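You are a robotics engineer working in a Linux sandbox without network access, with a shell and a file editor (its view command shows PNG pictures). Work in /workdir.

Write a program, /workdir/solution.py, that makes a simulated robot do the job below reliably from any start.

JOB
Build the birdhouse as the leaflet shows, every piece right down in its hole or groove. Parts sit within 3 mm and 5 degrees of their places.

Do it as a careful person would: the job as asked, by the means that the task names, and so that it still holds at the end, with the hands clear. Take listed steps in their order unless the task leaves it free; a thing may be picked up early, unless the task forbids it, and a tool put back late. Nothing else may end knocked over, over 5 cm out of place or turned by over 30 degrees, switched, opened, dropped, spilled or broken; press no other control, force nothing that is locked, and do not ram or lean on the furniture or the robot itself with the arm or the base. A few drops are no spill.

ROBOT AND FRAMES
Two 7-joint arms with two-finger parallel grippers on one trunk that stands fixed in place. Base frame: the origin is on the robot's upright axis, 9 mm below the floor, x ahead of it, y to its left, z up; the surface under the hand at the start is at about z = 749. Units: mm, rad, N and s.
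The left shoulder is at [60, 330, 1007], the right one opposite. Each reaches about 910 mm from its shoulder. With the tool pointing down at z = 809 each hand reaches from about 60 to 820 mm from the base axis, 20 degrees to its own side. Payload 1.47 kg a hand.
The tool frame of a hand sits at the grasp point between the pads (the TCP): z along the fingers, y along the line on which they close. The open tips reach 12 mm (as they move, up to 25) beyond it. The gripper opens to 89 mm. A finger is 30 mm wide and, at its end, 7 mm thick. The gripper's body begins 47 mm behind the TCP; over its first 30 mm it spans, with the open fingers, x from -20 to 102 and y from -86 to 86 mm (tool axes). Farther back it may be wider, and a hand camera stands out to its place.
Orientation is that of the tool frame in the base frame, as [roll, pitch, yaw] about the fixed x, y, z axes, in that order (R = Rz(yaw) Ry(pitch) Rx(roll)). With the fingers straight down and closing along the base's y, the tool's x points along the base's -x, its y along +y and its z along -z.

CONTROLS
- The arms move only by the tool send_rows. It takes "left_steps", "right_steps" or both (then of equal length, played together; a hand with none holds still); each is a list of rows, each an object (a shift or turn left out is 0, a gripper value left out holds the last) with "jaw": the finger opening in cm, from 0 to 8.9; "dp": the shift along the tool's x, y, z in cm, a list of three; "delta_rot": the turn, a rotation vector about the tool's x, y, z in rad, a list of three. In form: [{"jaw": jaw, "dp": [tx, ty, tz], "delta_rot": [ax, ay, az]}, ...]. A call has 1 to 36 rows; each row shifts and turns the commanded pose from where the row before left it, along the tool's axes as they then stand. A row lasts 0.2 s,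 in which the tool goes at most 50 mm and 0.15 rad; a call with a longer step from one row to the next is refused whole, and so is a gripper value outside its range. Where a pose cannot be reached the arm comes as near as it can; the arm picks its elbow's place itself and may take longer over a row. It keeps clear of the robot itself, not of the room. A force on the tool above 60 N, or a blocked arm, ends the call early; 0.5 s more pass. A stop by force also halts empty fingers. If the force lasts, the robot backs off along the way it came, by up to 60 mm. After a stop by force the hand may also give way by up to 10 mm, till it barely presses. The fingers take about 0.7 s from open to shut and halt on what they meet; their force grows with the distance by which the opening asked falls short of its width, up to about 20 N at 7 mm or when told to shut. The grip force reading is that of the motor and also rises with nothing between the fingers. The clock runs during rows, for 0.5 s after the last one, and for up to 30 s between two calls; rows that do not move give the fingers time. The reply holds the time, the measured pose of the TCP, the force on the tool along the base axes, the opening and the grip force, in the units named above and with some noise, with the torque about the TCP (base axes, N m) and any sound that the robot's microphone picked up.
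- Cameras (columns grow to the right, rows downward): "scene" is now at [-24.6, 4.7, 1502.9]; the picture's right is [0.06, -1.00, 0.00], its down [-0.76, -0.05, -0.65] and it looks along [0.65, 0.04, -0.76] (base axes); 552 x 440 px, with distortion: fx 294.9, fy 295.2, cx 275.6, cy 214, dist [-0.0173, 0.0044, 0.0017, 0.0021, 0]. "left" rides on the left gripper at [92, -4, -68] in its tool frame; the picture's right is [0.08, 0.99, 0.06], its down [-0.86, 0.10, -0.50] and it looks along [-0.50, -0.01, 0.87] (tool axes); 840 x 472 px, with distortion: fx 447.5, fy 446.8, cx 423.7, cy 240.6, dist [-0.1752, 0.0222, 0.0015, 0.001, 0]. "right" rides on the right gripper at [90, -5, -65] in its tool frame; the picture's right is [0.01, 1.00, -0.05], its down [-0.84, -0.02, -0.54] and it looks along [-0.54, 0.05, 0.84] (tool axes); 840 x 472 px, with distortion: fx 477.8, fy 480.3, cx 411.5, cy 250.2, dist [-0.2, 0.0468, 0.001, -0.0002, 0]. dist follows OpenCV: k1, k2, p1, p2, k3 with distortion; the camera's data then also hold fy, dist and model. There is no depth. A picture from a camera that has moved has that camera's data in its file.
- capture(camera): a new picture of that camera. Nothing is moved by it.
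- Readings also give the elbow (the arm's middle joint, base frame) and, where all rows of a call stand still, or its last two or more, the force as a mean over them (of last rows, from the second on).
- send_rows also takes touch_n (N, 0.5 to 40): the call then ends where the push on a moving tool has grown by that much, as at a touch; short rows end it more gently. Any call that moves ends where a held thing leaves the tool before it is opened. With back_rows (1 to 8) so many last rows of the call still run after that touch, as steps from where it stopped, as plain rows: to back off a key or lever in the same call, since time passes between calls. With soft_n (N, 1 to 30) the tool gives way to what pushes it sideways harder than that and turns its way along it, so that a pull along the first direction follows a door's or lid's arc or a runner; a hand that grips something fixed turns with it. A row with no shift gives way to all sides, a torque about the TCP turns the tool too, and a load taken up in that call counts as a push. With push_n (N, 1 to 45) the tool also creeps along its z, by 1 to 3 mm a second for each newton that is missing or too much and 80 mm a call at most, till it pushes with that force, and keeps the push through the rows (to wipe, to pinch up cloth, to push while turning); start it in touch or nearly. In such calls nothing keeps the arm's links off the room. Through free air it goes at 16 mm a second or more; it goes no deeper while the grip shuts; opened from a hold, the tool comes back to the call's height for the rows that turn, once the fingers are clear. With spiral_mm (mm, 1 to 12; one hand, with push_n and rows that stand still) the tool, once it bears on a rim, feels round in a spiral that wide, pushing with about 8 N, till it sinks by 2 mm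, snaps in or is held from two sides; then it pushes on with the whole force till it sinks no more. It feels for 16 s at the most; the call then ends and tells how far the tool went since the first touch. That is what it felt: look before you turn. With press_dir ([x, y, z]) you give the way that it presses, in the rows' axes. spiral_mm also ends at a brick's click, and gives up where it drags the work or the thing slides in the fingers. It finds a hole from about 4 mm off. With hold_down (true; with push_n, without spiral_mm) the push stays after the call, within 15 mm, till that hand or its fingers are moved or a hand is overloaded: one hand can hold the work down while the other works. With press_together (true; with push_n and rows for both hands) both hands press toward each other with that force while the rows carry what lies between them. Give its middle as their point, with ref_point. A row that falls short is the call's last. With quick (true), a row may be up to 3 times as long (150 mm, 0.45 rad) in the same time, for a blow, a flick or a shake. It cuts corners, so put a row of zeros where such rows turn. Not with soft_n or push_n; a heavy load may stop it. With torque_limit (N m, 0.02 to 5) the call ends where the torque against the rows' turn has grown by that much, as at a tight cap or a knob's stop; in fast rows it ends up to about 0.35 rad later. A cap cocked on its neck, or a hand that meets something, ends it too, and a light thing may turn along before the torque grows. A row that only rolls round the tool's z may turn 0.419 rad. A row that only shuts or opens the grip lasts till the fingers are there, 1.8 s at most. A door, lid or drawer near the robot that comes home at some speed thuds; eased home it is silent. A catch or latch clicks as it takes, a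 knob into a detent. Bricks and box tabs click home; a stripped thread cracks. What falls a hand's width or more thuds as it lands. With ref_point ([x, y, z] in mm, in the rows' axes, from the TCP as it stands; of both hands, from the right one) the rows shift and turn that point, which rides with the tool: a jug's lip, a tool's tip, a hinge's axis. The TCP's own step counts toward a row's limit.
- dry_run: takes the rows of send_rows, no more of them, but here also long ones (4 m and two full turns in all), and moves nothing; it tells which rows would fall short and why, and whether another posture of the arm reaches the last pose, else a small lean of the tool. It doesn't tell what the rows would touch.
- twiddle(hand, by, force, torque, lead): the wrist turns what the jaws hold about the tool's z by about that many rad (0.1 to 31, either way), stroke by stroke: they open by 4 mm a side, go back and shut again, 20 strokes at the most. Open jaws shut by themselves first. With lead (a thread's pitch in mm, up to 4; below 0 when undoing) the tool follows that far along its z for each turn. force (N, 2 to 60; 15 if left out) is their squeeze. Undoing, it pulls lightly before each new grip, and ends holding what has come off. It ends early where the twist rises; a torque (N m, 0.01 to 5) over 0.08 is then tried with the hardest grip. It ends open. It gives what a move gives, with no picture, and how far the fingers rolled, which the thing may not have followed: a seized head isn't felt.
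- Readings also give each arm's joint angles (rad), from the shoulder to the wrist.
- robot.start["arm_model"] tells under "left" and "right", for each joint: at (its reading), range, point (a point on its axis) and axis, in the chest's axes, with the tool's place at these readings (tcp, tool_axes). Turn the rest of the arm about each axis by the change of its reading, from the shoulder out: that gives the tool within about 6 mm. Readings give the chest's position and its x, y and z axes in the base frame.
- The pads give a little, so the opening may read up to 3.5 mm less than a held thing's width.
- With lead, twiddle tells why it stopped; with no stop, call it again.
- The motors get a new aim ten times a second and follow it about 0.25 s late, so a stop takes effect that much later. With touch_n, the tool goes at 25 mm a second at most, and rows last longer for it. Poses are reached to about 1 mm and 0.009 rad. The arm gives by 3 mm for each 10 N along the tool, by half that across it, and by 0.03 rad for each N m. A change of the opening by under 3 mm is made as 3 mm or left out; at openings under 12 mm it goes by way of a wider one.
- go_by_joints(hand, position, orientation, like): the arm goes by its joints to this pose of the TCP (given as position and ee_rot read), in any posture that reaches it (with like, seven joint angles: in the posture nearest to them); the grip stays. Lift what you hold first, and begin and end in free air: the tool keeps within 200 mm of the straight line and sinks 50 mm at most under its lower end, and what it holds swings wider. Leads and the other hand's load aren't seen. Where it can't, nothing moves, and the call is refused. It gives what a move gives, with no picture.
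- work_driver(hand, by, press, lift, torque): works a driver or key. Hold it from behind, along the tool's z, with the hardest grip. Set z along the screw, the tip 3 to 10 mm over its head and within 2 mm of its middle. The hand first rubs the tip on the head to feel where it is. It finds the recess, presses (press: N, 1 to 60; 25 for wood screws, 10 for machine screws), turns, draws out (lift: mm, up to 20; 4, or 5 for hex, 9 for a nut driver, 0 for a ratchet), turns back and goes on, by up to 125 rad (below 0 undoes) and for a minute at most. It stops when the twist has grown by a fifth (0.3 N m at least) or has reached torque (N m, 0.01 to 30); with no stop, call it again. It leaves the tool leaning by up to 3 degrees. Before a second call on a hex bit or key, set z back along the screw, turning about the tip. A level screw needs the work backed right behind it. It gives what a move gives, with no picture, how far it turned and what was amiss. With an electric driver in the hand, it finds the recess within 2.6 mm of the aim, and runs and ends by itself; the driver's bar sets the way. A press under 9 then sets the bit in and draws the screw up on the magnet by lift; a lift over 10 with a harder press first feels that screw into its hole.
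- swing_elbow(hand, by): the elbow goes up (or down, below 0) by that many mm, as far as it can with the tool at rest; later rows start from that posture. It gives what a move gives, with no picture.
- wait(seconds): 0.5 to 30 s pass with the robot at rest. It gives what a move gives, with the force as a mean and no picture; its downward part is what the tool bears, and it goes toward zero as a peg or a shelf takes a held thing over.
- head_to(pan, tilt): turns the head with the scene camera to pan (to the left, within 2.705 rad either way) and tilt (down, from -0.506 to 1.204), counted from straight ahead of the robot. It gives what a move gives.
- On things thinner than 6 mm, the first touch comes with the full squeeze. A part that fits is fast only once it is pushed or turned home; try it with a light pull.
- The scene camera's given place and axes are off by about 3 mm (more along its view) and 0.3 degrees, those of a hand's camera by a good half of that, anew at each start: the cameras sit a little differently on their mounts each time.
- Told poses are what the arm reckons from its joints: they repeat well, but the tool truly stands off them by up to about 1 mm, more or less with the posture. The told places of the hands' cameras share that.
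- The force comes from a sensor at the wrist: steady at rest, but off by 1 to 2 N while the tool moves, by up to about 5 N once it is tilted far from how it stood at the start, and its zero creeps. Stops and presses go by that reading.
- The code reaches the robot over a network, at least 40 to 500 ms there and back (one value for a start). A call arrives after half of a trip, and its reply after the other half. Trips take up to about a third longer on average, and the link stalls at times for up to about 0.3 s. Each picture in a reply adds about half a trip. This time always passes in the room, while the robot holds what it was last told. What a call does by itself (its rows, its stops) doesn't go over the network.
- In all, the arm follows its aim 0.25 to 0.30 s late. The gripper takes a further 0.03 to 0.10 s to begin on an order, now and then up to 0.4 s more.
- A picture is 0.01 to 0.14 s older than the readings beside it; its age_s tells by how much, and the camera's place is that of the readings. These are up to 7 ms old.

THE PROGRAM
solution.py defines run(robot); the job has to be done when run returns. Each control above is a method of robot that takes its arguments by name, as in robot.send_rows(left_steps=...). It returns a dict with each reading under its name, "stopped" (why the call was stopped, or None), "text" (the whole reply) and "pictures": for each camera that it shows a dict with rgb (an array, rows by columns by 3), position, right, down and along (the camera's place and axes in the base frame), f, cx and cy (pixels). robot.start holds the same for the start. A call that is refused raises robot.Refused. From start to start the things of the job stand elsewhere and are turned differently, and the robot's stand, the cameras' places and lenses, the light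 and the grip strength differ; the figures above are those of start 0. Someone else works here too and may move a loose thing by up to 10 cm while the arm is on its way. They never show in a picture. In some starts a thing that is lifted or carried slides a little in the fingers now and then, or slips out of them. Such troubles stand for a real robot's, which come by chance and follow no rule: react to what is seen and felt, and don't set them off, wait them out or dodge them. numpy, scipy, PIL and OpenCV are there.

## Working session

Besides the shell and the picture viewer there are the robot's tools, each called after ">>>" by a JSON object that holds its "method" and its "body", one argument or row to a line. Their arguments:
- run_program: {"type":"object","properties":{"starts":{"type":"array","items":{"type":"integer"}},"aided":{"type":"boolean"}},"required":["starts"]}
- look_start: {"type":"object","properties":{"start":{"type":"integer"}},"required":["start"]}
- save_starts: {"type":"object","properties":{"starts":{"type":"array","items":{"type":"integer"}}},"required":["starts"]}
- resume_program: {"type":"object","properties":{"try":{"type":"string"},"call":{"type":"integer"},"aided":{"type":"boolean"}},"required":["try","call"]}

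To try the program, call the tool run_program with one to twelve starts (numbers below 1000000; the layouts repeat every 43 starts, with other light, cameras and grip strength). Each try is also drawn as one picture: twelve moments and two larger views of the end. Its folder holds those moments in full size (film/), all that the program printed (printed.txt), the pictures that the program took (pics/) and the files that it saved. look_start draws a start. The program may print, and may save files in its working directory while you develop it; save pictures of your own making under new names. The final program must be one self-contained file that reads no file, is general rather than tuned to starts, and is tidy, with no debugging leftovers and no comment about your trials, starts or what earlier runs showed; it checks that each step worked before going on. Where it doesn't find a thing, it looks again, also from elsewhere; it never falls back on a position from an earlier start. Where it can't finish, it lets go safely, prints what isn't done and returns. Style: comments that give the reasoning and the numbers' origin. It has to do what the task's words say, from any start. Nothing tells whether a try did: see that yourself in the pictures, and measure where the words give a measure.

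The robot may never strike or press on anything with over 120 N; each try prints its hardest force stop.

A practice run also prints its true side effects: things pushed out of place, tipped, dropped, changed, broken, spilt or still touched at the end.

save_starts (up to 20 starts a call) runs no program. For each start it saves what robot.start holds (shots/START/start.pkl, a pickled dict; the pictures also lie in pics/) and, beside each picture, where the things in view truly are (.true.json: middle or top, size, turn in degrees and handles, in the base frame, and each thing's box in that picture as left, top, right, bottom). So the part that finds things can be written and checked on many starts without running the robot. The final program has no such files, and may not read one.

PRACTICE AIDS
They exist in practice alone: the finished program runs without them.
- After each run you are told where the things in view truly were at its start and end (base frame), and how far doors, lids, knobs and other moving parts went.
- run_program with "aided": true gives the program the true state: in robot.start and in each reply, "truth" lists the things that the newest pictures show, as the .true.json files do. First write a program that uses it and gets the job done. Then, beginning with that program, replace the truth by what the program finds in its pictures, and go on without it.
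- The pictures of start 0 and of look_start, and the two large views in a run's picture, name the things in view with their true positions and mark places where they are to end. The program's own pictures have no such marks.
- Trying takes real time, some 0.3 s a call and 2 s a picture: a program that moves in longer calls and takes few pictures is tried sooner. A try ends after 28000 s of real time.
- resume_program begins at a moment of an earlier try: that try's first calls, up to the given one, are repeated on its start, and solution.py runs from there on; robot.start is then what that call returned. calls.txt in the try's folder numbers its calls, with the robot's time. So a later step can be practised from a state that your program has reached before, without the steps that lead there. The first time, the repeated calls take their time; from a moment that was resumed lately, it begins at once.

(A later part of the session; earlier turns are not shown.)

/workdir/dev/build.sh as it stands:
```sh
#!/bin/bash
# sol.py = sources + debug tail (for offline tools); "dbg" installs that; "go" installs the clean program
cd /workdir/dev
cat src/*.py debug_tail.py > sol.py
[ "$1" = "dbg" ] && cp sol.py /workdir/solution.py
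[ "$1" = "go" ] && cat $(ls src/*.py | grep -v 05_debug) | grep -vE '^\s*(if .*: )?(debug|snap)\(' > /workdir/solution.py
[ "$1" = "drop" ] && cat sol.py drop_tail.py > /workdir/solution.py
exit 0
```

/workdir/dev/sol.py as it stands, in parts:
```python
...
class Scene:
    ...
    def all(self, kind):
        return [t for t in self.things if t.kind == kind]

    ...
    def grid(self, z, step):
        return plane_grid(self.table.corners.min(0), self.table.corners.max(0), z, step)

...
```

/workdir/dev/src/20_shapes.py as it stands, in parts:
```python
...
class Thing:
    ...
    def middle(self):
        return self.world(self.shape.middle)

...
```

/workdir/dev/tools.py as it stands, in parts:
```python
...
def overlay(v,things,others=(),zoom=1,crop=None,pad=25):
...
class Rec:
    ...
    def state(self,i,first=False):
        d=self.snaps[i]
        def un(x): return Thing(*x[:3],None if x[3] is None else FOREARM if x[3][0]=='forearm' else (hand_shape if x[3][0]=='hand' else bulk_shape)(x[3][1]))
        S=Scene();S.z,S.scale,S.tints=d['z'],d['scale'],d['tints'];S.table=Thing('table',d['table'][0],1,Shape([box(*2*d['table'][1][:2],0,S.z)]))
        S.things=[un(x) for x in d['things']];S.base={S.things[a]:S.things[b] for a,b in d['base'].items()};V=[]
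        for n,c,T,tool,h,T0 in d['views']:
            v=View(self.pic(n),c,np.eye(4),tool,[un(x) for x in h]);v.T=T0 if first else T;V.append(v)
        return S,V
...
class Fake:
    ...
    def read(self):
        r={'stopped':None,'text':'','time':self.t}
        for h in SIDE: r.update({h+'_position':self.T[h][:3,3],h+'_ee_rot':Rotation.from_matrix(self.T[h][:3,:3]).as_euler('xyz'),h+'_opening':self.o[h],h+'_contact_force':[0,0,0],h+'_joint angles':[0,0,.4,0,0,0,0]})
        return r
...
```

```bash
cd /workdir/dev; sed -n 290,560p src/80_job.py; cat drop_tail.py; cat tools.py
```

```text
        snap("measure", scene, views)

    def sits(self, stand):
        """Whether the stand's piece is seen to sit right down at it."""
        scene, piece = self.scene, stand.piece
        group, others = scene.group(stand.base), scene.besides([piece])
        views = [self.rig.look(hand) for hand in SIDE]

        def in_its_hole(thing):
            return on_table([thing], 0.5, 0.6 / thing.shape.high[0], 2, 0.02)

        for again in (False, True):
            if again:
                views = self.views_round("left", piece.middle, 1)
                views += self.views_round("right", piece.middle, 2, views)
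            fit(group, views, scene.things, [on_table(group, 2, 0.015, 0.3)] + arm_errors(views), 10)
            goal = self.aim(stand)
            share, T = likeliest(piece, [goal], views, others, in_its_hole, True)
            rival, raised = likeliest(piece, [shifted(goal, up * Z) for up in (4, 8, 13)], views,
                                      others, in_its_hole, False)
            T = raised if rival > share + CLEARLY else T
            debug("   check", share, rival, T[:3, 3] - goal[:3, 3], np.degrees(rotvec(T @ inv(goal))))
            snap("check", scene, views)
            if max(share, rival) > LIKELY and T[2, 3] - goal[2, 3] < 2.8 and tilt_of(T) < 0.08:
                piece.T = level_move(piece.at(goal).corners, piece.at(T).corners) @ goal
                return True
        return False

    # Handling

    def take(self, grip, stand):
        rig, scene, hand, piece = self.rig, self.scene, grip.hand, stand.piece
        tips = grip.bodies(stand.T, 0)[0].corners[:, 2].min()

        def above(z):
            return within_reach(hand, shifted(stand.T @ grip.T, (z - tips) * Z))

        def look():
            if not scene.track(piece, [rig.look(hand)]) or apart(piece, planned) > 6:
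                raise Lost(piece, "isn't where it was")

        def go_down(poses):
            if not self.descend(hand, poses):
                self.failures[grip.style] += 1
                raise Lost(piece, "or something near it was in the fingers' way")

        planned = piece.T
        self.travel(hand, above(max(scene.z + CRUISE, stand.top + 30)))
        rig.jaws(hand, grip.width + stand.play)
        look()
        go_down([above(stand.top + 15)])
        look()
        tool = in_steps(rig.tool(hand), rig.tool(hand), stand.T @ grip.T)
        go_down([shifted(tool, round(stand.top + 2 - tips) * Z), tool])
        rig.jaws(hand, 0)
        debug("   grip", rig.opening(hand), grip.width, rig.reading[hand + "_contact_force"], "off", rig.tool(hand)[:3, 3] - (stand.T @ grip.T)[:3, 3])
        if not -3.6 < rig.opening(hand) - grip.width < 2.5:  # the pads give by up to 3.5 mm
            self.failures[grip.style] += 1
            self.leave(hand, grip.width + stand.play)
            raise Lost(piece, "wasn't gripped well")
        piece.T = stand.T
        self.load, self.taken = piece, grip.at(inv(piece.T) @ rig.tool(hand))
        self.grip = self.taken
        scene.base.pop(piece, None)
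        self.move(hand, [shifted(rig.tool(hand), (stand.sink + 8) * Z)], 5)

    def insert(self, stand):
        """Put the load right down at the stand."""
        rig, piece, hand, sink = self.rig, self.load, self.grip.hand, stand.sink

        def error():
            return piece.T[:3, 3] - self.aim(stand)[:3, 3]

        def line_up(height):
            for _ in range(3):
                tool = rig.tool(hand)
                better = in_steps(tool, piece.T, shifted(self.aim(stand), height * Z))
                if np.allclose(better[:2], tool[:2], atol=1e-3) and abs(error()[2] - height) < 2:
                    break
                self.move(hand, [better], 8)

        def lower(height, step, **options):
            return self.move(hand, [shifted(rig.tool(hand), (height - error()[2]) * Z)], step,
                             **options)

        def push_down():
            # Slowly where it may meet something. The arm gives, so the aim lies under the seat.
            for height, step in [(sink - 5, 1.5), (5, 4)] * int(sink > 20) + [(-2.5, 1.5), (-6, 1)]:
                bears = error()[2] < DOWN and rig.borne(hand) > free + 2
                if not bears and error()[2] > height and lower(height, step, touch_n=PUSH):
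                    break
            debug("   down", error(), rig.reading[hand + "_contact_force"], bool(rig.reading["stopped"]))
            self.measure(stand)

        for _ in range(2):  # a load that has slid hangs lower, and may touch on the first way down
            arrived = self.travel(hand, shifted(self.aim(stand) @ self.grip.T, (sink + HOVER) * Z))
            self.measure(stand)
            if arrived:
                break
        else:
            raise Lost(stand.base, "or something on it was in the way")
        for force in (10, 16, 22):
            if (norm(rotvec(inv(self.taken.T) @ self.grip.T)) > 0.1
                    and not Station(self.scene, [stand]).best(self.grip)[1]):
                break
            if error()[2] < sink + 2:
                lower(sink + 4, 6)
            if norm(error()[:2]) > 3:
                line_up(max(error()[2], sink + 10))
            line_up(sink + 4)
            self.measure(stand)
            if error()[2] > sink + 1:
                line_up(sink + 4)
            debug("   error", error(), np.degrees(rotvec(piece.T @ inv(self.aim(stand)))))
            free = rig.borne(hand)
            push_down()
            if error()[2] > DOWN and sink:
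                rig.feel(hand, force)
                self.mind_load()
                debug("   FELT", error(), rig.reading["stopped"])
                push_down()
            if error()[2] < DOWN:
                return
            debug("   MISSED")
        lower(sink + 10, 6)
        raise Trouble(f"the {piece.kind} doesn't go in")

    def leave(self, hand, opening):
        """Let go, and draw the fingers straight up."""
        self.load = None
        self.rig.jaws(hand, max(13, opening))  # under 12 mm, the jaws would go by way of more
        self.move(hand, [within_reach(hand, shifted(self.rig.tool(hand), up * Z))
                         for up in (20, 40, 60, 90)], 20)

    # Building

    def destination(self, scene, piece, place):
        floor = scene.one("floor")
        return leaving(scene, piece, floor, floor.seat(*place), STEPS[piece.kind][0] * scene.scale)

    def choose(self, pieces, target):
        """The next move. A piece that is still held goes to the target, or else is set aside."""
        if self.load:
            options = [] if self.failures[self.grip.style] else [target.best(self.grip)]
            if not options or not options[0][1]:
                options = [station.best(self.grip) for station in parkings(self.scene, self.load)]
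            cost, stand = min(options, key=lambda option: option[0], default=(np.inf, None))
            return Plan(cost, self.grip, None, stand)
        source = taking(self.scene, pieces)
        plan = direct(source, target, self.failures)
        if plan.cost > AWKWARD:
            other = detour(source, target, self.failures)
            return other if other.cost < plan.cost else plan
        return plan

    def carry_out(self, plan):
        _, grip, source, target = plan
        debug(" plan", plan.cost, grip.style, "to", target.base.kind, target.T[:3, 3], "play", source and source.play, "t", self.rig.reading["time"])
        try:
            self.post_observer(grip, target, source)
            if source:
                self.take(grip, source)
            self.insert(target)
        except Trouble as trouble:
            self.failures[grip.style] += not isinstance(trouble, Lost)
            raise
        if target.base.kind.endswith("rack"):
            self.scene.base[self.load] = target.base
        self.leave(grip.hand, self.rig.opening(grip.hand) + target.play)

    def clear_ahead(self, kind):
        """Move a loose piece now if, when its turn comes, the house would bar the way to it."""
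        scene, piece = self.scene, self.scene.one(kind)
        before = list(STEPS)[:list(STEPS).index(kind)]
        house = [Thing(name, scene.one("floor").seat(*place), scene.scale)
                 for name in before for place in STEPS[name][1]]
        later = scene.with_things([t for t in scene.things if t.kind not in before] + house)
        source = taking(later, [piece])
        cost = next(cheapest(grips(kind, piece.scale), lambda g: source.best(g)[0]), NO_PLAN)[0]
        if cost > 3.5:
            target = self.destination(later, piece, STEPS[kind][1][0])
            plan = detour(taking(scene, [piece]), target, self.failures)
            debug("clear ahead", kind, cost, plan.cost)
            if plan.cost < direct(source, target, self.failures).cost + 1:
                self.carry_out(plan)

    def put_in(self, kind, place):
        """One round at building a piece in: a move, or the sight of it in its place (True)."""
        scene, goal = self.scene, self.scene.one("floor").seat(*place)
        loose = sorted((t for t in scene.all(kind) if t not in self.seats),
                       key=lambda t: (t in scene.base, apart(t, goal)))
        piece = loose[0]
        target = self.destination(scene, piece, place)
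        if not self.load and apart(piece, goal) < 10:
            stand = min(target.stands, key=lambda stand: norm(rotvec(inv(stand.T) @ piece.T)))
            if self.sits(stand):
                self.seats[piece], scene.base[piece] = stand.seat, stand.base
                return True
            self.find(piece, goal)
        plan = self.choose(loose if piece in scene.base else [piece], target)
        if not plan.target:
            plan = self.choose(loose, target)
        if not plan.target:
            raise Stuck(f"no hand can bring the {kind} to its place")
        self.carry_out(plan)
        return False

    def persist(self, action, goal):
        """Repeat the action till it tells that it is done, and look for what gets lost."""
        lost = None
        self.failures.clear()
        for _ in range(ROUNDS):
            try:
                if lost:
                    self.find(lost, self.scene.one("floor").seat(*goal))
                    lost = None
                if action():
                    return
            except Trouble as trouble:
                debug("   TROUBLE", trouble)
                print(f"{trouble}; trying again")
                lost = trouble.thing if isinstance(trouble, Lost) else lost
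        raise Stuck("too many tries have failed")

    def build(self):
        self.survey()
        for kind in ("perch", "chimney"):
            self.persist(lambda: self.clear_ahead(kind) or True, STEPS[kind][1][0])
        for kind, (_, places) in STEPS.items():
            for place in places:
                debug(kind, place[:2])
                self.persist(lambda: self.put_in(kind, place), place)
        debug("DONE")

    def withdraw(self):
        """Put down what is held, and take the hands clear."""
        if self.load:
            hand = self.grip.hand
            tool = self.rig.tool(hand)
            self.rig.move(hand, [shifted(tool, (self.scene.z - tool[2, 3]) * Z)], 5, touch_n=TOUCH)
            self.leave(hand, self.rig.opening(hand) + OPEN_TO_LEAVE)
        for hand in SIDE:
            self.travel(hand, home(hand))

    def undone(self):
        return [kind for kind, (_, places) in STEPS.items()
                if sum(t.kind == kind for t in self.seats) < len(places)]


def run(robot):
    builder = Builder(robot)
    try:
        builder.build()
        print("The birdhouse is built.")
    except (Stuck, Trouble, robot.Refused) as reason:
        debug("GAVE UP", reason)
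        print(f"Stopped, as {reason}. Not built in: {', '.join(builder.undone())}.")
    with contextlib.suppress(Trouble, robot.Refused):
        builder.withdraw()
# practice only: let go of pieces in mid-carry, to exercise the recovery
DROP = {"plain wall": 1, "window wall": 1, "door wall": 1, "fence": 1, "perch": 1}
_B = {}
_binit = Builder.__init__
def _bi(self, robot):
    _binit(self, robot); _B.update(b=self, rng=np.random.default_rng(int(robot.start["pictures"]["left"]["f"] * 10)), done=set(), armed=False)
Builder.__init__ = _bi
_insert = Builder.insert
def _ins(self, stand):
    _B["armed"] = self.load not in _B["done"] and _B["rng"].random() < DROP.get(self.load.kind, 0)
    _B["done"].add(self.load)
    return _insert(self, stand)
Builder.insert = _ins
_travel = Builder.travel
def _tr(self, hand, end):
    if not (_B["armed"] and self.loaded(hand)): return _travel(self, hand, end)
    _B["armed"] = False
    lack, across, down = self.route(hand, end)
    if lack > 15: return _travel(self, hand, end)
    rows = rows_through(self.rig.tool(hand), across, 45) + [{}]
    k = _B["rng"].integers(0, len(rows)); rows[k]["jaw"] = min(8.9, (self.rig.opening(hand) + 8) / 10)
    debug("   DROP", self.load.kind, k, len(rows))
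    self.rig.send(hand, rows[:k + 2]); self.rig.jaws(hand, 0); self.mind_load()
    return _travel(self, hand, end)
Builder.travel = _tr
_persist = Builder.persist
def _ps(self, *a):
    try: _persist(self, *a)
    except Stuck as e:
        debug("   SKIP", e); snap("skip", self.scene, [])
        if self.load or "post" in str(e): raise
Builder.persist = _ps
import os
os.environ['OMP_NUM_THREADS']='1';os.environ['OPENBLAS_NUM_THREADS']='1'
from common import *
from sol import *
import sol,time
np.set_printoptions(suppress=True,precision=2,linewidth=200)
KIND={'pink door wall':'door wall','red chimney':'chimney','yellow perch':'perch','birdhouse floor':'floor','post block':'post rack','picket fence':'fence','green plain wall':'plain wall','cream window wall':'window wall','blue roof':'roof','wall block':'wall rack','pine ceiling board':'ceiling','grooved corner post':'post'}
def tool_of(r,h): return pose(r[h+'_position'],Rotation.from_euler('xyz',r[h+'_ee_rot']).as_matrix())
def load_views(s):
    V=[];D=survey(s)
    for d in D:
        r=d['read'];hands=[Thing('hand',tool_of(r,h),shape=hand_shape(round(r[h+'_opening']))) for h in('left','right')]
        v=View(d['pic'],d['cam'],np.eye(4),tool_of(r,d['cam']) if d['cam']!='scene' else None,hands);v.tag=d['tag'];V.append(v)
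    return V
def true_things(s):
    T={(t['name'],tuple(t['centre'])):t for t in truth(s%43)}
    try: T.update({(t['name'],tuple(t['centre'])):t for d in survey(s) for t in d['truth']})
    except IndexError: pass
    out=[]
    T=[t for t in T.values() if t["name"] in KIND]
    num=sum(np.dot(t['size'][:2],(SHAPES[KIND[t['name']]].high-SHAPES[KIND[t['name']]].low)[:2]) for t in T if 'block' not in t['name']);den=sum(((SHAPES[KIND[t['name']]].high-SHAPES[KIND[t['name']]].low)[:2]**2).sum() for t in T if 'block' not in t['name'])
    sc=num/den
    for t in T:
        th=Thing(KIND[t['name']],level(*t['centre'][:2],t['foot_top_z'][0],np.radians(t['yaw'])),sc);th.lying=t['tilt']>20;th.centre=np.array(t['centre'])
        if not any(o.kind==th.kind and norm(o.middle-th.middle)<5 for o in out): out.append(th)
    ks=[t.kind for t in out];z=min(t.T[2,3] for t in out)
    if 'post rack' not in ks:
        a=np.mean([t.middle for t in out if t.kind=='post'],0);b=np.mean([t.middle for t in out if t.kind=='fence'],0);c=b+(a-b)*40/85
        out.append(Thing('post rack',level(c[0],c[1],z,azimuth(a-b)-np.pi/2),sc))
    if 'wall rack' not in ks:
        W=[t for t in out if t.kind in WALLS];c=np.mean([t.middle for t in W],0)
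        out.append(Thing('wall rack',level(c[0],c[1],z,azimuth(W[0].T[:3,0])),sc))
    return out
def overlay(v,things,others=(),zoom=1,crop=None,pad=25):
    im=np.clip(v.rgb,0,255).astype(np.uint8)
    E=measure_edges(things,[v],list(things)+list(others),3,3)
    x0=y0=0
    if crop is not None:
        P=np.vstack([v.project(t.corners)[0] for t in crop]);x0,y0=np.clip(P.min(0)-pad,0,v.size-20).astype(int);x1,y1=np.clip(P.max(0)+pad,20,v.size).astype(int);im=im[y0:y1,x0:x1]
        if zoom>10: zoom=min(zoom/im.shape[0],zoom/im.shape[1])
    im=cv2.resize(im,None,fx=zoom,fy=zoom,interpolation=cv2.INTER_CUBIC if zoom>1 else cv2.INTER_AREA)
    for e in E:
        for p,s in zip(e.pixels,e.support()):
            q=((p-(x0,y0)+.5)*zoom-.5).round().astype(int)
            if 0<=q[0]<im.shape[1]-1 and 0<=q[1]<im.shape[0]-1: im[q[1]:q[1]+2,q[0]:q[0]+2]=(0,255,255) if s>.4 else (255,0,255)
    return im
def true_scene(s):
    S=Scene();TT=true_things(s);S.scale=TT[0].scale;S.z=min(t.T[2,3] for t in TT);S.table=Thing('table',level(700,0,0),1,Shape([box(800,1600,0,S.z)]))
    for kind in('floor','post rack','wall rack','roof','ceiling','perch','chimney'):
        c=[t for t in TT if t.kind==kind]
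        if not c: continue
        g=carried(S.kit(kind),c[0].T)
        if getattr(c[0],"lying",0):
            r=S.rests(g[0])[1];g[0].T=level(*c[0].centre[:2],0,azimuth(c[0].T[:3,0]))@r
        S.things+=g
        for t in g[1:]:
            S.base[t]=g[0]
            if kind=='wall rack':
                q=min(TT,key=lambda q:norm(q.middle-t.middle));t.kind=q.kind if q.kind in WALLS and norm(q.middle-t.middle)<8 else None
        if kind=='wall rack':
            left=list(WALLS)
            for t in g[1:]:
                if t.kind: left.remove(t.kind)
            for t in g[1:]: t.kind=t.kind or left.pop();t.shape=SHAPES[t.kind]
    for k in('perch','chimney'):
        if S.one(k).T[2,3]>S.z+6 and tilt_of(S.one(k).T)<.2: S.base[S.one(k)]=S.one('post rack')
    for t in truth(s):
        if 'leaflet' in t['name']: S.things.append(Thing('leaflet',level(*t['centre'][:2],S.z,np.radians(t['yaw'])),t['size'][0]/420));break
    return S
class Rec:
    def __init__(self,s,run=None):
        self.dir=sorted(glob.glob(f'/workdir/runs/{run or "*"}_start{s}/rec.pkl'))[-1][:-8];self.__dict__.update(pickle.load(open(self.dir+'/rec.pkl','rb')));self.log=open(self.dir+'/log.txt').read().split('\n')
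    def pic(self,n): return {**self.pics[n],'rgb':cv2.imdecode(self.pics[n]['rgb'],1)}
    def state(self,i,first=False):
        d=self.snaps[i]
        def un(x): return Thing(*x[:3],None if x[3] is None else FOREARM if x[3][0]=='forearm' else (hand_shape if x[3][0]=='hand' else bulk_shape)(x[3][1]))
        S=Scene();S.z,S.scale,S.tints=d['z'],d['scale'],d['tints'];S.table=Thing('table',d['table'][0],1,Shape([box(*2*d['table'][1][:2],0,S.z)]))
        S.things=[un(x) for x in d['things']];S.base={S.things[a]:S.things[b] for a,b in d['base'].items()};V=[]
        for n,c,T,tool,h,T0 in d['views']:
            v=View(self.pic(n),c,np.eye(4),tool,[un(x) for x in h]);v.T=T0 if first else T;V.append(v)
        return S,V
    def show(self,idx,kind=None,size=520,cols=None,pad=60):
        ims=[]
        for i in idx:
            S,V=self.state(i);crop=None
            if kind: crop=[min(S.all(kind),key=lambda t:norm(t.middle-V[0].tool[:3,3]))]
            ims+=[overlay(v,S.things,zoom=size if crop else size/v.size[0],crop=crop,pad=pad) for v in V]
        grid(ims,cols or min(len(ims),4 if kind else 3))
class Fake:
    "kinematic stand-in that shows the nearest survey picture; for catching coding errors only"
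    class Refused(Exception): pass
    def __init__(self,s):
        self.start=start(s);self.T={h:tool_of(self.start,h) for h in SIDE};self.o={h:89 for h in SIDE};self.D=survey(s);self.t=0
    def read(self):
        r={'stopped':None,'text':'','time':self.t}
        for h in SIDE: r.update({h+'_position':self.T[h][:3,3],h+'_ee_rot':Rotation.from_matrix(self.T[h][:3,:3]).as_euler('xyz'),h+'_opening':self.o[h],h+'_contact_force':[0,0,0],h+'_joint angles':[0,0,.4,0,0,0,0]})
        return r
    def send_rows(self,**k):
        for h in SIDE:
            for r in k.get(h+'_steps',[]):
                assert norm(np.array(r.get('dp',[0])))<=5 and norm(np.array(r.get('delta_rot',[0])))<=.15
                self.T[h]=self.T[h]@pose(np.array(r.get('dp',[0,0,0]))*10,rot(r.get('delta_rot',[0,0,0])));self.t+=.2
                if 'jaw' in r: self.o[h]=r['jaw']*10 or self.o[h]-OPEN_TO_TAKE
        self.t+=.8;return self.read()
    def dry_run(self,**k): return {'text':''}
    def head_to(self,**k): return self.read()
    def go_by_joints(self,hand,position,orientation,like): self.T[hand]=pose(position,Rotation.from_euler('xyz',orientation).as_matrix());return self.read()
    def capture(self,camera): return {'pictures':{camera:min((d['pic'] for d in self.D if d['cam']==camera),key=lambda p:camera!='scene' and norm(p['position']-apply(self.T[camera],(90,0,-68))))}}
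def show(items,size=440,pad=50,cols=4):
    ims=[]
    for s,i,k in items:
        S,V=(s if isinstance(s,Rec) else Rec(s)).state(i);c=[min(S.all(k),key=lambda t:min(norm(t.middle-v.tool[:3,3]) for v in V if v.tool is not None))] if k else None
        ims+=[overlay(v,S.things,zoom=size if k else size/v.size[0],crop=c,pad=pad) for v in V]
    grid(ims,cols)
def survey_views(r,count=None):
    "the views of a recorded run's survey, as the rig made them"
    class R: start=r.start
    rig=Rig(R);V=[]
    for name,k,o,l in r.calls:
        if name=='capture':
            R.capture=lambda camera:{'pictures':{camera:r.pic(o['pictures'][camera])}}
            V.append(rig.look(k['camera']))
            if len(V)==count: break
        elif not isinstance(o,str) and 'left_position' in o: rig.reading=o
    return V
def survey_state(s,n=9):
    r=Rec(s);V=survey_views(r,n);S=Scene();S.find_table(V);S.z,S.scale,th,Ts=pickle.load(open(f'/tmp/sv{s}.pkl','rb'));S.things=[Thing(*x) for x in th]
    for v,T in zip(V,Ts): v.T=T
    return S,V
```

```bash
cd /workdir/dev; ./build.sh go; cat t18.py; cat debug_tail.py; cat ed.py r.sh; ls /workdir/runs | tail -30; df -h /workdir | tail -1
```

```text
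# list the falls of a run: how the piece landed, what was found
from tools import *
import sys
run=sys.argv[1];cases=[];ims={}
for d in sorted(glob.glob(f'/workdir/runs/{run}_start*/rec.pkl')):
    s=int(d.split('start')[1].split('/')[0]);r=Rec(s,run)
    for n,l in enumerate(r.log):
        if 'slipped out' not in l: continue
        kind=l.split('the ')[1].split(' slipped')[0]
        m=n+1
        while m<len(r.log) and not any(w in r.log[m] for w in (' plan','SKIP','GAVE','check')): m+=1
        fs=[x for x in r.log[n:m] if 'refound '+kind in x and 'free' in x]
        if not fs: continue
        sn=int(fs[-1].split('#')[1]);S,V=r.state(sn)
        placed=[t for t in S.all(kind) if S.base.get(t) is S.one('floor')]
        first=[x for x in r.log[n:m] if '#' in x][0];S0,_=r.state(int(first.split('#')[1]))
        ix=max((i for i,t in enumerate(S0.things) if t.kind==kind),key=lambda i:S0.things[i].middle[2]);p=S.things[ix]
        tr=[t for name,k,o,ll in r.calls if n<ll<=m and name=='capture' for t in o.get('truth',[]) if KIND.get(t['name'])==kind]
        t=min(tr,key=lambda t:norm(np.array(t['centre'])-p.middle)) if tr else None
        print(len(cases),s,kind,'#%d'%sn,len(fs),'true',t and (t['centre'][:2],round(t['centre'][2]-S.z),t['tilt']),'err',t and round(norm(np.array(t['centre'])-p.middle)),'tilt %.0f'%np.degrees(tilt_of(p.T)),r.log[m].strip()[:28])
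        cases.append((run,s,sn,ix))
        c=np.array(t['centre']) if t else p.middle
        v=min((v for v in V),key=lambda v:norm(v.project(c)[0]-v.centre)+300*(1+v.T[2,2])+500*(v.camera=='scene'))
        im=overlay(v,[p],S.things,zoom=230,crop=[Thing('ceiling',pose(c),1.3)],pad=5);cv2.putText(im,str(len(cases)-1),(2,18),0,.6,(255,255,0),2);ims.setdefault('wall' in kind,[]).append(im)
pickle.dump(cases,open(f'falls{run}.pkl','wb'))
grid(ims.get(True,[])+ims.get(False,[]),9)


import pickle, traceback, time
FOREARM.made = ("forearm", 0)
def _tag(fn, name):
    def f(o):
        s = fn(o); s.made = (name, o); return s
    return f
hand_shape = _tag(hand_shape, "hand"); bulk_shape = _tag(bulk_shape, "bulk")
PICS, CALLS = [], []
_init = View.__init__
def _view(self, picture, *a, **k):
    _init(self, picture, *a, **k); self.number = picture.get("number"); self.first = self.T.copy()
View.__init__ = _view
_LAST = {}
def _truth(things):
    for t in things:
        if any(w in t["name"] for w in ("floor", "block", "leaflet")):
            c = np.array(t["centre"]); o = _LAST.setdefault(t["name"], c)
            if norm(c - o) > 4: debug("   TRUTH MOVED", t["name"], c - o); _LAST[t["name"]] = c
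class Recorder:
    def __init__(self, robot): self.r = robot; self.start = robot.start; self.Refused = robot.Refused
    def __getattr__(self, name):
        def call(**k):
            try: out = getattr(self.r, name)(**k)
            except self.r.Refused as e:
                debug("REFUSED", name, str(e)[:300]); CALLS.append((name, k, str(e), len(LOG))); raise
            if name == "capture" and out.get("truth"): _truth(out["truth"])
            if "sound" in out.get("text", "") or "thud" in out.get("text", ""): debug("   HEARD", [l for l in out["text"].split("\n") if "sound" in l or "thud" in l])
            for p in (out.get("pictures") or {}).values():
                p["number"] = len(PICS); PICS.append({**p, "rgb": cv2.imencode(".png", p["rgb"])[1]})
            CALLS.append((name, k, {**out, "pictures": {c: p["number"] for c, p in (out.get("pictures") or {}).items()}}, len(LOG)))
            return out
        return call
_run = run
def run(robot):
    t = time.process_time()
    try: _run(Recorder(robot))
    except Exception:
        debug(traceback.format_exc()); print(LOG[-1][-200:])
    open("log.txt", "w").write("\n".join(LOG) + "\n")
    pickle.dump(dict(pics=PICS, calls=CALLS, snaps=SNAPS, start={k: v for k, v in robot.start.items() if k != "pictures"}), open("rec.pkl", "wb"))
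    print("cpu %.0f pics %d calls %d" % (time.process_time() - t, len(PICS), len(CALLS)))
View.rgb = property(lambda self: self.fine / np.float32(128))
def sub(f,a,b):
    import glob
    f=glob.glob('/workdir/dev/src/%s*'%f)[0];s=open(f).read();assert s.count(a)==1,(f,a,s.count(a));open(f,'w').write(s.replace(a,b))
def between(f,a,b,new):
    "replace from the start of a up to (not including) b"
    import glob
    f=glob.glob('/workdir/dev/src/%s*'%f)[0];s=open(f).read();assert s.count(a)==1,(f,a,s.count(a));i=s.index(a);j=s.index(b,i) if b else len(s);open(f,'w').write(s[:i]+new+s[j:])
#!/bin/bash
# run python from stdin with the tools loaded
cd /workdir/dev; python -c "
from tools import *
import sys
exec(sys.stdin.read())"
014_start17
014_start19
014_start30
014_start32
014_start33
014_start34
014_start37
014_start4
014_start6
014_start8
015_start10
015_start11
015_start12
015_start13
015_start14
015_start15
015_start16
015_start17
015_start18
015_start20
015_start30
015_start32
016_start21
016_start22
016_start23
016_start24
016_start25
016_start26
016_start27
016_start28
/dev/vda        252G  8.3G   73G  11% /
```

```bash
cd /workdir/runs; for s in 21 23; do echo == $s; grep -nE "DROP|SKIP|TROUBLE|refound|plan |grip |TOUCHED|GAVE|DONE|^[a-z]" 016_start$s/log.txt | cut -c1-210 | sed -n '/fence/,$p' | awk '/fence \(/{f=1} f' | head -70; done
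```

```text
== 21
340:fence (50, -87)
341: plan 2.566 ('right', np.float64(57.641111628093036), 0) to floor [499.13  90.32 757.7 ] play 14 t 1457.6
344:   grip 57.3 57.641 [0.1, -0.3, -0.3] off [ 0.5  -0.39 -0.65]
345:   DROP fence 1 18
346:   TROUBLE the fence slipped out of the fingers
354:   refound plain wall 0.0 [606.92 161.24 960.99]
357:   refound door wall 0.0 [676.11 344.54 909.63]
362:   refound fence 0.607 [ 536.18 -354.08  753.84] 1.572 free 0.609 [ 536.2  -354.07  753.84] 1.572 #243
363: plan 21.66 ('right', np.float64(57.641111628093036), -1.57) to table [370.53 -94.96 753.34] play 14 t 1569.9
366:   grip 0.0 57.641 [-0.3, -0.2, -0.2] off [ 0.68 -0.13  0.01]
367:   TROUBLE the fence wasn't gripped well
376:   refound plain wall 0.0 [606.92 161.24 960.99]
379:   refound door wall 0.0 [676.11 344.54 909.63]
384:   refound fence 0.413 [ 538.21 -355.59  754.85] 1.6 free 0.15 [ 537.93 -583.13  874.79] 3.142 #259
392:   refound wall rack 0.486 [681.97 269.12 761.01]
395:   refound plain wall 0.0 [606.92 161.24 960.99]
398:   refound door wall 0.0 [676.11 344.54 909.63]
403:   refound fence 0.397 [ 537.31 -356.13  754.96] 1.633 free 0.291 [ 530.82 -582.04  901.13] 1.566 #273
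409:   refound post rack 0.253 [ 618.75 -270.93  761.25]
411:   refound wall rack 0.0 [685.91 271.81 760.94]
414:   refound plain wall 0.0 [606.92 161.24 960.99]
417:   refound door wall 0.0 [676.11 344.54 909.63]
422:   refound fence 0.442 [ 536.59 -352.43  755.25] 1.655 free 0.098 [ 579.36 -639.91  844.35] 0.465 #287
423: plan 8.446 ('right', np.float64(57.641111628093036), 1.05) to post rack [ 587.57 -365.02  759.41] play 14 t 1805.0
425:   TROUBLE the fence isn't where it was
432:   refound post rack 0.243 [ 602.36 -245.66  760.85]
436:   refound plain wall 0.0 [606.92 161.24 960.99]
439:   refound door wall 0.0 [676.11 344.54 909.63]
444:   refound fence 0.176 [ 544.83 -344.9   752.91] 1.585 free 0.279 [ 555.59 -591.9   899.9 ] 1.486 #301
449:   refound post rack 0.346 [ 610.54 -238.85  761.65]
453:   refound plain wall 0.0 [606.92 161.24 960.99]
456:   refound door wall 0.0 [676.11 344.54 909.63]
461:   refound fence 0.0 [ 536.59 -352.43  755.25] 1.655 free 0.327 [ 699.51 -641.08  889.27] 2.891 #314
468:   refound post rack 0.271 [ 616.5  -262.52  761.19]
470:   refound wall rack 0.0 [685.97 269.84 760.94]
473:   refound plain wall 0.0 [606.92 161.24 960.99]
476:   refound door wall 0.0 [676.11 344.54 909.63]
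481:   refound fence 0.0 [ 536.59 -352.43  755.25] 1.655 free 0.09 [ 579.67 -643.56  840.74] 0.287 #328
486:   refound post rack 0.343 [ 602.54 -269.71  762.11]
490:   refound plain wall 0.0 [606.92 161.24 960.99]
493:   refound door wall 0.0 [676.11 344.54 909.63]
498:   refound fence 0.132 [ 801.86 -701.63  779.29] 0.0 free 0.24 [ 545.09 -699.61  807.06] 1.694 #341
499:   SKIP the fence isn't to be seen #342
500:fence (-50, -87)
501: plan 13.274 ('right', np.float64(57.641111628093036), 1.05) to post rack [ 587.57 -365.02  759.41] play 14 t 2109.7
504:   TROUBLE the fence isn't where it was
511:   refound post rack 0.231 [ 604.23 -244.51  761.09]
515:   refound plain wall 0.0 [606.92 161.24 960.99]
518:   refound door wall 0.0 [676.11 344.54 909.63]
523:   refound fence 0.107 [ 532.   -344.48  753.23] 1.565 free 0.451 [ 564.96 -599.67  863.83] 3.142 #356
524: plan 21.276 ('right', np.float64(57.641111628093036), -1.9) to table [370.53 -94.96 753.34] play 14 t 2217.3
527:   TROUBLE the fence isn't where it was
532:   refound floor 0.701 [557.69  13.94 760.36]
534:   refound post rack 0.284 [ 609.69 -243.84  761.4 ]
538:   refound plain wall 0.0 [606.92 161.24 960.99]
541:   refound door wall 0.0 [676.11 344.54 909.63]
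546:   refound fence 0.076 [ 376.43 -682.2   783.85] 0.0 free 0.223 [ 575.21 -701.18  815.86] 1.325 #370 #371
549:   refound floor 0.587 [550.37  22.9  759.88]
551:   refound post rack 0.327 [ 602.58 -269.71  762.18]
555:   refound plain wall 0.0 [606.92 161.24 960.99]
558:   refound door wall 0.0 [676.11 344.54 909.63]
563:   refound fence 0.127 [ 810.66 -703.18  784.03] 0.0 free 0.159 [ 383.2  -674.79  811.27] 0.95 #382
569:   refound post rack 0.262 [ 615.41 -258.46  761.07]
571:   refound wall rack 0.0 [685.97 269.84 760.94]
573:   refound window wall 0.0 [627.44 243.45 818.24]
575:   refound plain wall 0.0 [606.92 161.24 960.99]
578:   refound door wall 0.0 [676.11 344.54 909.63]
583:   refound fence 0.172 [ 893.78 -712.09  783.9 ] 0.0 free 0.222 [ 887.79 -709.56  798.01] 0.0 #395
588:   refound post rack 0.331 [ 602.6  -269.23  762.12]
592:   refound plain wall 0.0 [606.92 161.24 960.99]
== 23
276:fence (50, -87)
277: plan 3.217 ('left', np.float64(58.54040719307784), -0.15) to floor [353.74 -51.55 747.48] play 14 t 1226.4
280:   grip 58.5 58.54 [0.2, 0.0, -0.1] off [0.38 0.05 0.57]
281:   DROP fence 14 33
283:   TROUBLE the fence slipped out of the fingers
291:   refound window wall 0.0 [ 593.99 -326.14  900.18]
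297:   refound fence 0.635 [517.94  81.41 743.93] 1.56 free 0.632 [517.93  81.43 743.98] 1.56 #190
298: plan 14.82 ('left', np.float64(58.54040719307784), -1.57) to table [549.61 439.79 742.12] play 14 t 1310.1
302:   TOUCHED at [505.5  86.7 778.9] for [505.8  86.1 780. ]
303:   TROUBLE the fence or something near it was in the fingers' way
311:   refound window wall 0.0 [ 593.99 -326.14  900.18]
317:   refound fence 0.553 [517.6   81.49 744.58] 1.569 free 0.555 [517.6   81.49 744.65] 1.57 #204
318: plan 14.598 ('right', np.float64(58.54040719307784), -1.57) to table [ 500.14 -549.67  742.12] play 14 t 1407.8
323:   TOUCHED at [506.3  85.9 779.5] for [505.6  85.7 779.6]
324:   TROUBLE the fence or something near it was in the fingers' way
332:   refound window wall 0.0 [ 593.99 -326.14  900.18]
338:   refound fence 0.597 [517.72  81.56 744.11] 1.565 free 0.595 [517.79  81.54 744.15] 1.563 #218
339: plan 14.643 ('right', np.float64(58.54040719307784), 1.57) to table [ 364.82 -514.36  742.12] play 14 t 1506.1
343:   TOUCHED at [506.4  85.6 779.9] for [506.7  84.4 783.8]
344:   TROUBLE the fence or something near it was in the fingers' way
352:   refound window wall 0.0 [ 593.99 -326.14  900.18]
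358:   refound fence 0.438 [520.13  80.53 743.82] 1.583 free 0.46 [527.02  78.09 742.71] 1.569 #232
359: plan 14.02 ('left', np.float64(58.54040719307784), -1.57) to table [549.61 439.79 742.12] play 14 t 1604.6
362:   TROUBLE the fence isn't where it was
370:   refound window wall 0.0 [ 593.99 -326.14  900.18]
376:   refound fence 0.175 [321.08 240.85 769.07] 1.561 free 0.344 [328.66 242.59 770.67] 1.566 #245
384:   refound window wall 0.0 [ 593.99 -326.14  900.18]
390:   refound fence 0.336 [308.43  22.86 785.81] 1.775 free 0.386 [421.86  64.78 878.7 ] 1.674 #256
397:   refound window wall 0.0 [ 593.99 -326.14  900.18]
403:   refound fence 0.087 [1097.83  214.92  767.56] 1.571 free 0.168 [ 368.75 -668.25  793.2 ] 1.532 #268
410:   refound window wall 0.0 [ 593.99 -326.14  900.18]
416:   refound fence 0.191 [ 231.43 -633.98  787.3 ] 1.756 free 0.203 [ 292.5  -659.55  797.14] 1.666 #279
417:   SKIP the fence isn't to be seen #280
418:fence (-50, -87)
419: plan 10.488 ('left', np.float64(58.54040719307784), -0.5) to table [527.21 452.72 738.21] play 14 t 1884.8
422:   TROUBLE the left arm didn't get where it was sent
423: plan 11.988 ('left', np.float64(58.54040719307784), -0.5) to table [527.21 452.72 738.21] play 14 t 1910.5
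427:dry left hand would fall short: row 2, 3 (row 2: joint 2, 4 at its end (1 is at the shoulder); short by 127.0 mm and 0.0 rad; no clear posture reaches the last pose from here; it does with the tool turned b
428:   TROUBLE the left arm doesn't reach so far
429: plan 13.488 ('left', np.float64(58.54040719307784), -0.5) to table [527.21 452.72 738.21] play 14 t 1928.2
431:dry left hand would fall short: row 2, 3 (row 2: joint 2, 4 at its end (1 is at the shoulder); short by 127.0 mm and 0.0 rad; no clear posture reaches the last pose from here; it does with the tool turned b
432:   TROUBLE the left arm doesn't reach so far
433: plan 14.988 ('left', np.float64(58.54040719307784), -0.5) to table [527.21 452.72 738.21] play 14 t 1937.6
435:dry left hand would fall short: row 2, 3 (row 2: joint 2, 4 at its end (1 is at the shoulder); short by 127.0 mm and 0.0 rad; no clear posture reaches the last pose from here; it does with the tool turned b
436:   TROUBLE the left arm doesn't reach so far
437: plan 16.488 ('left', np.float64(58.54040719307784), -0.5) to table [527.21 452.72 738.21] play 14 t 1946.0
439:dry left hand would fall short: row 2, 3 (row 2: joint 2, 4 at its end (1 is at the shoulder); short by 126.0 mm and 0.0 rad; no clear posture reaches the last pose from here; it does with the tool turned b
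440:   TROUBLE the left arm doesn't reach so far
441: plan 17.988 ('left', np.float64(58.54040719307784), -0.5) to table [527.21 452.72 738.21] play 14 t 1954.8
443:dry left hand would fall short: row 2, 3 (row 2: joint 2, 4 at its end (1 is at the shoulder); short by 125.0 mm and 0.0 rad; no clear posture reaches the last pose from here; it does with the tool turned b
444:   TROUBLE the left arm doesn't reach so far
445: plan 19.488 ('left', np.float64(58.54040719307784), -0.5) to table [527.21 452.72 738.21] play 14 t 1963.8
447:dry left hand would fall short: row 2, 3 (row 2: joint 2, 4 at its end (1 is at the shoulder); short by 126.0 mm and 0.0 rad; no clear posture reaches the last pose from here; it does with the tool turned b
448:   TROUBLE the left arm doesn't reach so far
449: plan 20.988 ('left', np.float64(58.54040719307784), -0.5) to table [527.21 452.72 738.21] play 14 t 1973.9
451:dry left hand would fall short: row 2, 3 (row 2: joint 2, 4 at its end (1 is at the shoulder); short by 127.0 mm and 0.0 rad; no clear posture reaches the last pose from here; it does with the tool turned b
452:   TROUBLE the left arm doesn't reach so far
453: plan 22.488 ('left', np.float64(58.54040719307784), -0.5) to table [527.21 452.72 738.21] play 14 t 1983.2
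455:dry left hand would fall short: row 2, 3 (row 2: joint 2, 4 at its end (1 is at the shoulder); short by 127.0 mm and 0.0 rad; no clear posture reaches the last pose from here; it does with the tool turned b
456:   TROUBLE the left arm doesn't reach so far
457: plan 23.988 ('left', np.float64(58.54040719307784), -0.5) to table [527.21 452.72 738.21] play 14 t 1993.9
459:dry left hand would fall short: row 2, 3 (row 2: joint 2, 4 at its end (1 is at the shoulder); short by 126.0 mm and 0.0 rad; no clear posture reaches the last pose from here; it does with the tool turned b
460:   TROUBLE the left arm doesn't reach so far
461: plan 25.488 ('left', np.float64(58.54040719307784), -0.5) to table [527.21 452.72 738.21] play 14 t 2003.2
463:dry left hand would fall short: row 2, 3 (row 2: joint 2, 4 at its end (1 is at the shoulder); short by 127.0 mm and 0.0 rad; no clear posture reaches the last pose from here; it does with the tool turned b
464:   TROUBLE the left arm doesn't reach so far
465: plan 26.988 ('left', np.float64(58.54040719307784), -0.5) to table [527.21 452.72 738.21] play 14 t 2013.2
467:dry left hand would fall short: row 2, 3 (row 2: joint 2, 4 at its end (1 is at the shoulder); short by 127.0 mm and 0.0 rad; no clear posture reaches the last pose from here; it does with the tool turned b
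468:   TROUBLE the left arm doesn't reach so far
469:   SKIP too many tries have failed #281
```

```bash
cd /workdir/runs; python - <<'E'
import glob,re,collections
for f in sorted(glob.glob('*/log.txt')):
    L=open(f).read().split('\n');ev=[];n=0
    for i,l in enumerate(L):
        if l.startswith('   grip'): n+=1
        if 'slipped out' in l and not any('DROP' in x for x in L[max(0,i-4):i]): ev.append('%d:OUT %s'%(n,l.split('the ')[1].split(' slip')[0]))
        if 'SLID' in l and not (ev and ev[-1]=='%d:slid'%n): ev.append('%d:slid'%n)
    print(f.split('/')[0],n,'DONE' in L,ev)
E
```

```text
009_start0 2 False []
009_start1 1 False []
009_start2 1 False []
009_start5 1 False []
010_start0 2 False []
010_start1 9 False []
010_start2 4 False []
010_start5 1 False []
011_start0 5 False []
011_start1 4 False []
011_start2 3 False []
011_start3 1 False []
011_start5 1 False []
011_start9 5 False []
012_start0 9 False ['9:slid']
012_start1 9 False ['7:slid', '9:slid']
012_start2 9 False ['9:slid']
012_start3 10 False ['8:slid', '9:slid']
012_start5 5 False []
012_start9 14 True []
014_start17 0 False []
014_start19 16 True ['1:slid', '12:slid', '14:OUT chimney', '15:slid']
014_start30 0 False []
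014_start32 0 False []
014_start33 15 True []
014_start34 14 True []
014_start37 7 False ['7:OUT window wall']
014_start4 8 False ['2:OUT post', '5:slid']
014_start6 15 True ['13:slid']
014_start8 15 True ['1:slid']
015_start10 2 False ['2:OUT post']
015_start11 15 True ['7:slid', '12:OUT ceiling']
015_start13 14 True []
015_start14 15 True ['1:OUT post', '12:slid']
015_start15 14 True []
015_start16 0 False []
015_start17 15 True ['8:slid']
015_start18 14 True ['2:slid', '4:slid', '6:slid', '7:slid', '10:slid']
015_start20 14 True []
015_start30 14 True []
015_start32 14 True []
016_start21 12 True []
016_start22 15 True []
016_start23 13 True []
016_start24 16 True []
016_start25 18 True []
016_start26 20 True ['1:OUT post', '4:slid', '5:slid', '7:slid', '15:slid']
016_start27 17 True []
016_start28 5 False ['2:OUT post', '3:OUT post']
```

```bash
cd /workdir/dev; ./r.sh <<'E'
r=Rec(21,'016');S,V=r.state(243)
print(r.log[363:368])
ims=[]
for i in (244,245):
    S,V=r.state(i);f=min(S.all('fence'),key=lambda t:t.middle[2]);ims.append(overlay(V[0],S.things,zoom=1))
r=Rec(23,'016');print(r.log[297:303])
for i in (191,192):
    S,V=r.state(i);ims.append(overlay(V[0],S.things,zoom=1))
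grid(ims,2)
E
```

```text
['   track fence 0.66 [-0.32 -0.22 -0.38] #244', '   track fence 0.481 [-0.28  0.31 -0.48] #245', '   grip 0.0 57.641 [-0.3, -0.2, -0.2] off [ 0.68 -0.13  0.01]', "   TROUBLE the fence wasn't gripped well", '   FIND fence [ 535.57 -353.99  752.98]']
[" plan 14.82 ('left', np.float64(58.54040719307784), -1.57) to table [549.61 439.79 742.12] play 14 t 1310.1", '   no vantage', '   track fence 0.544 [-2.28  0.75 -0.28] #191', '   track fence 0.56 [ 0.5  -0.16 -0.55] #192', '   TOUCHED at [505.5  86.7 778.9] for [505.8  86.1 780. ]', "   TROUBLE the fence or something near it was in the fingers' way"]
```

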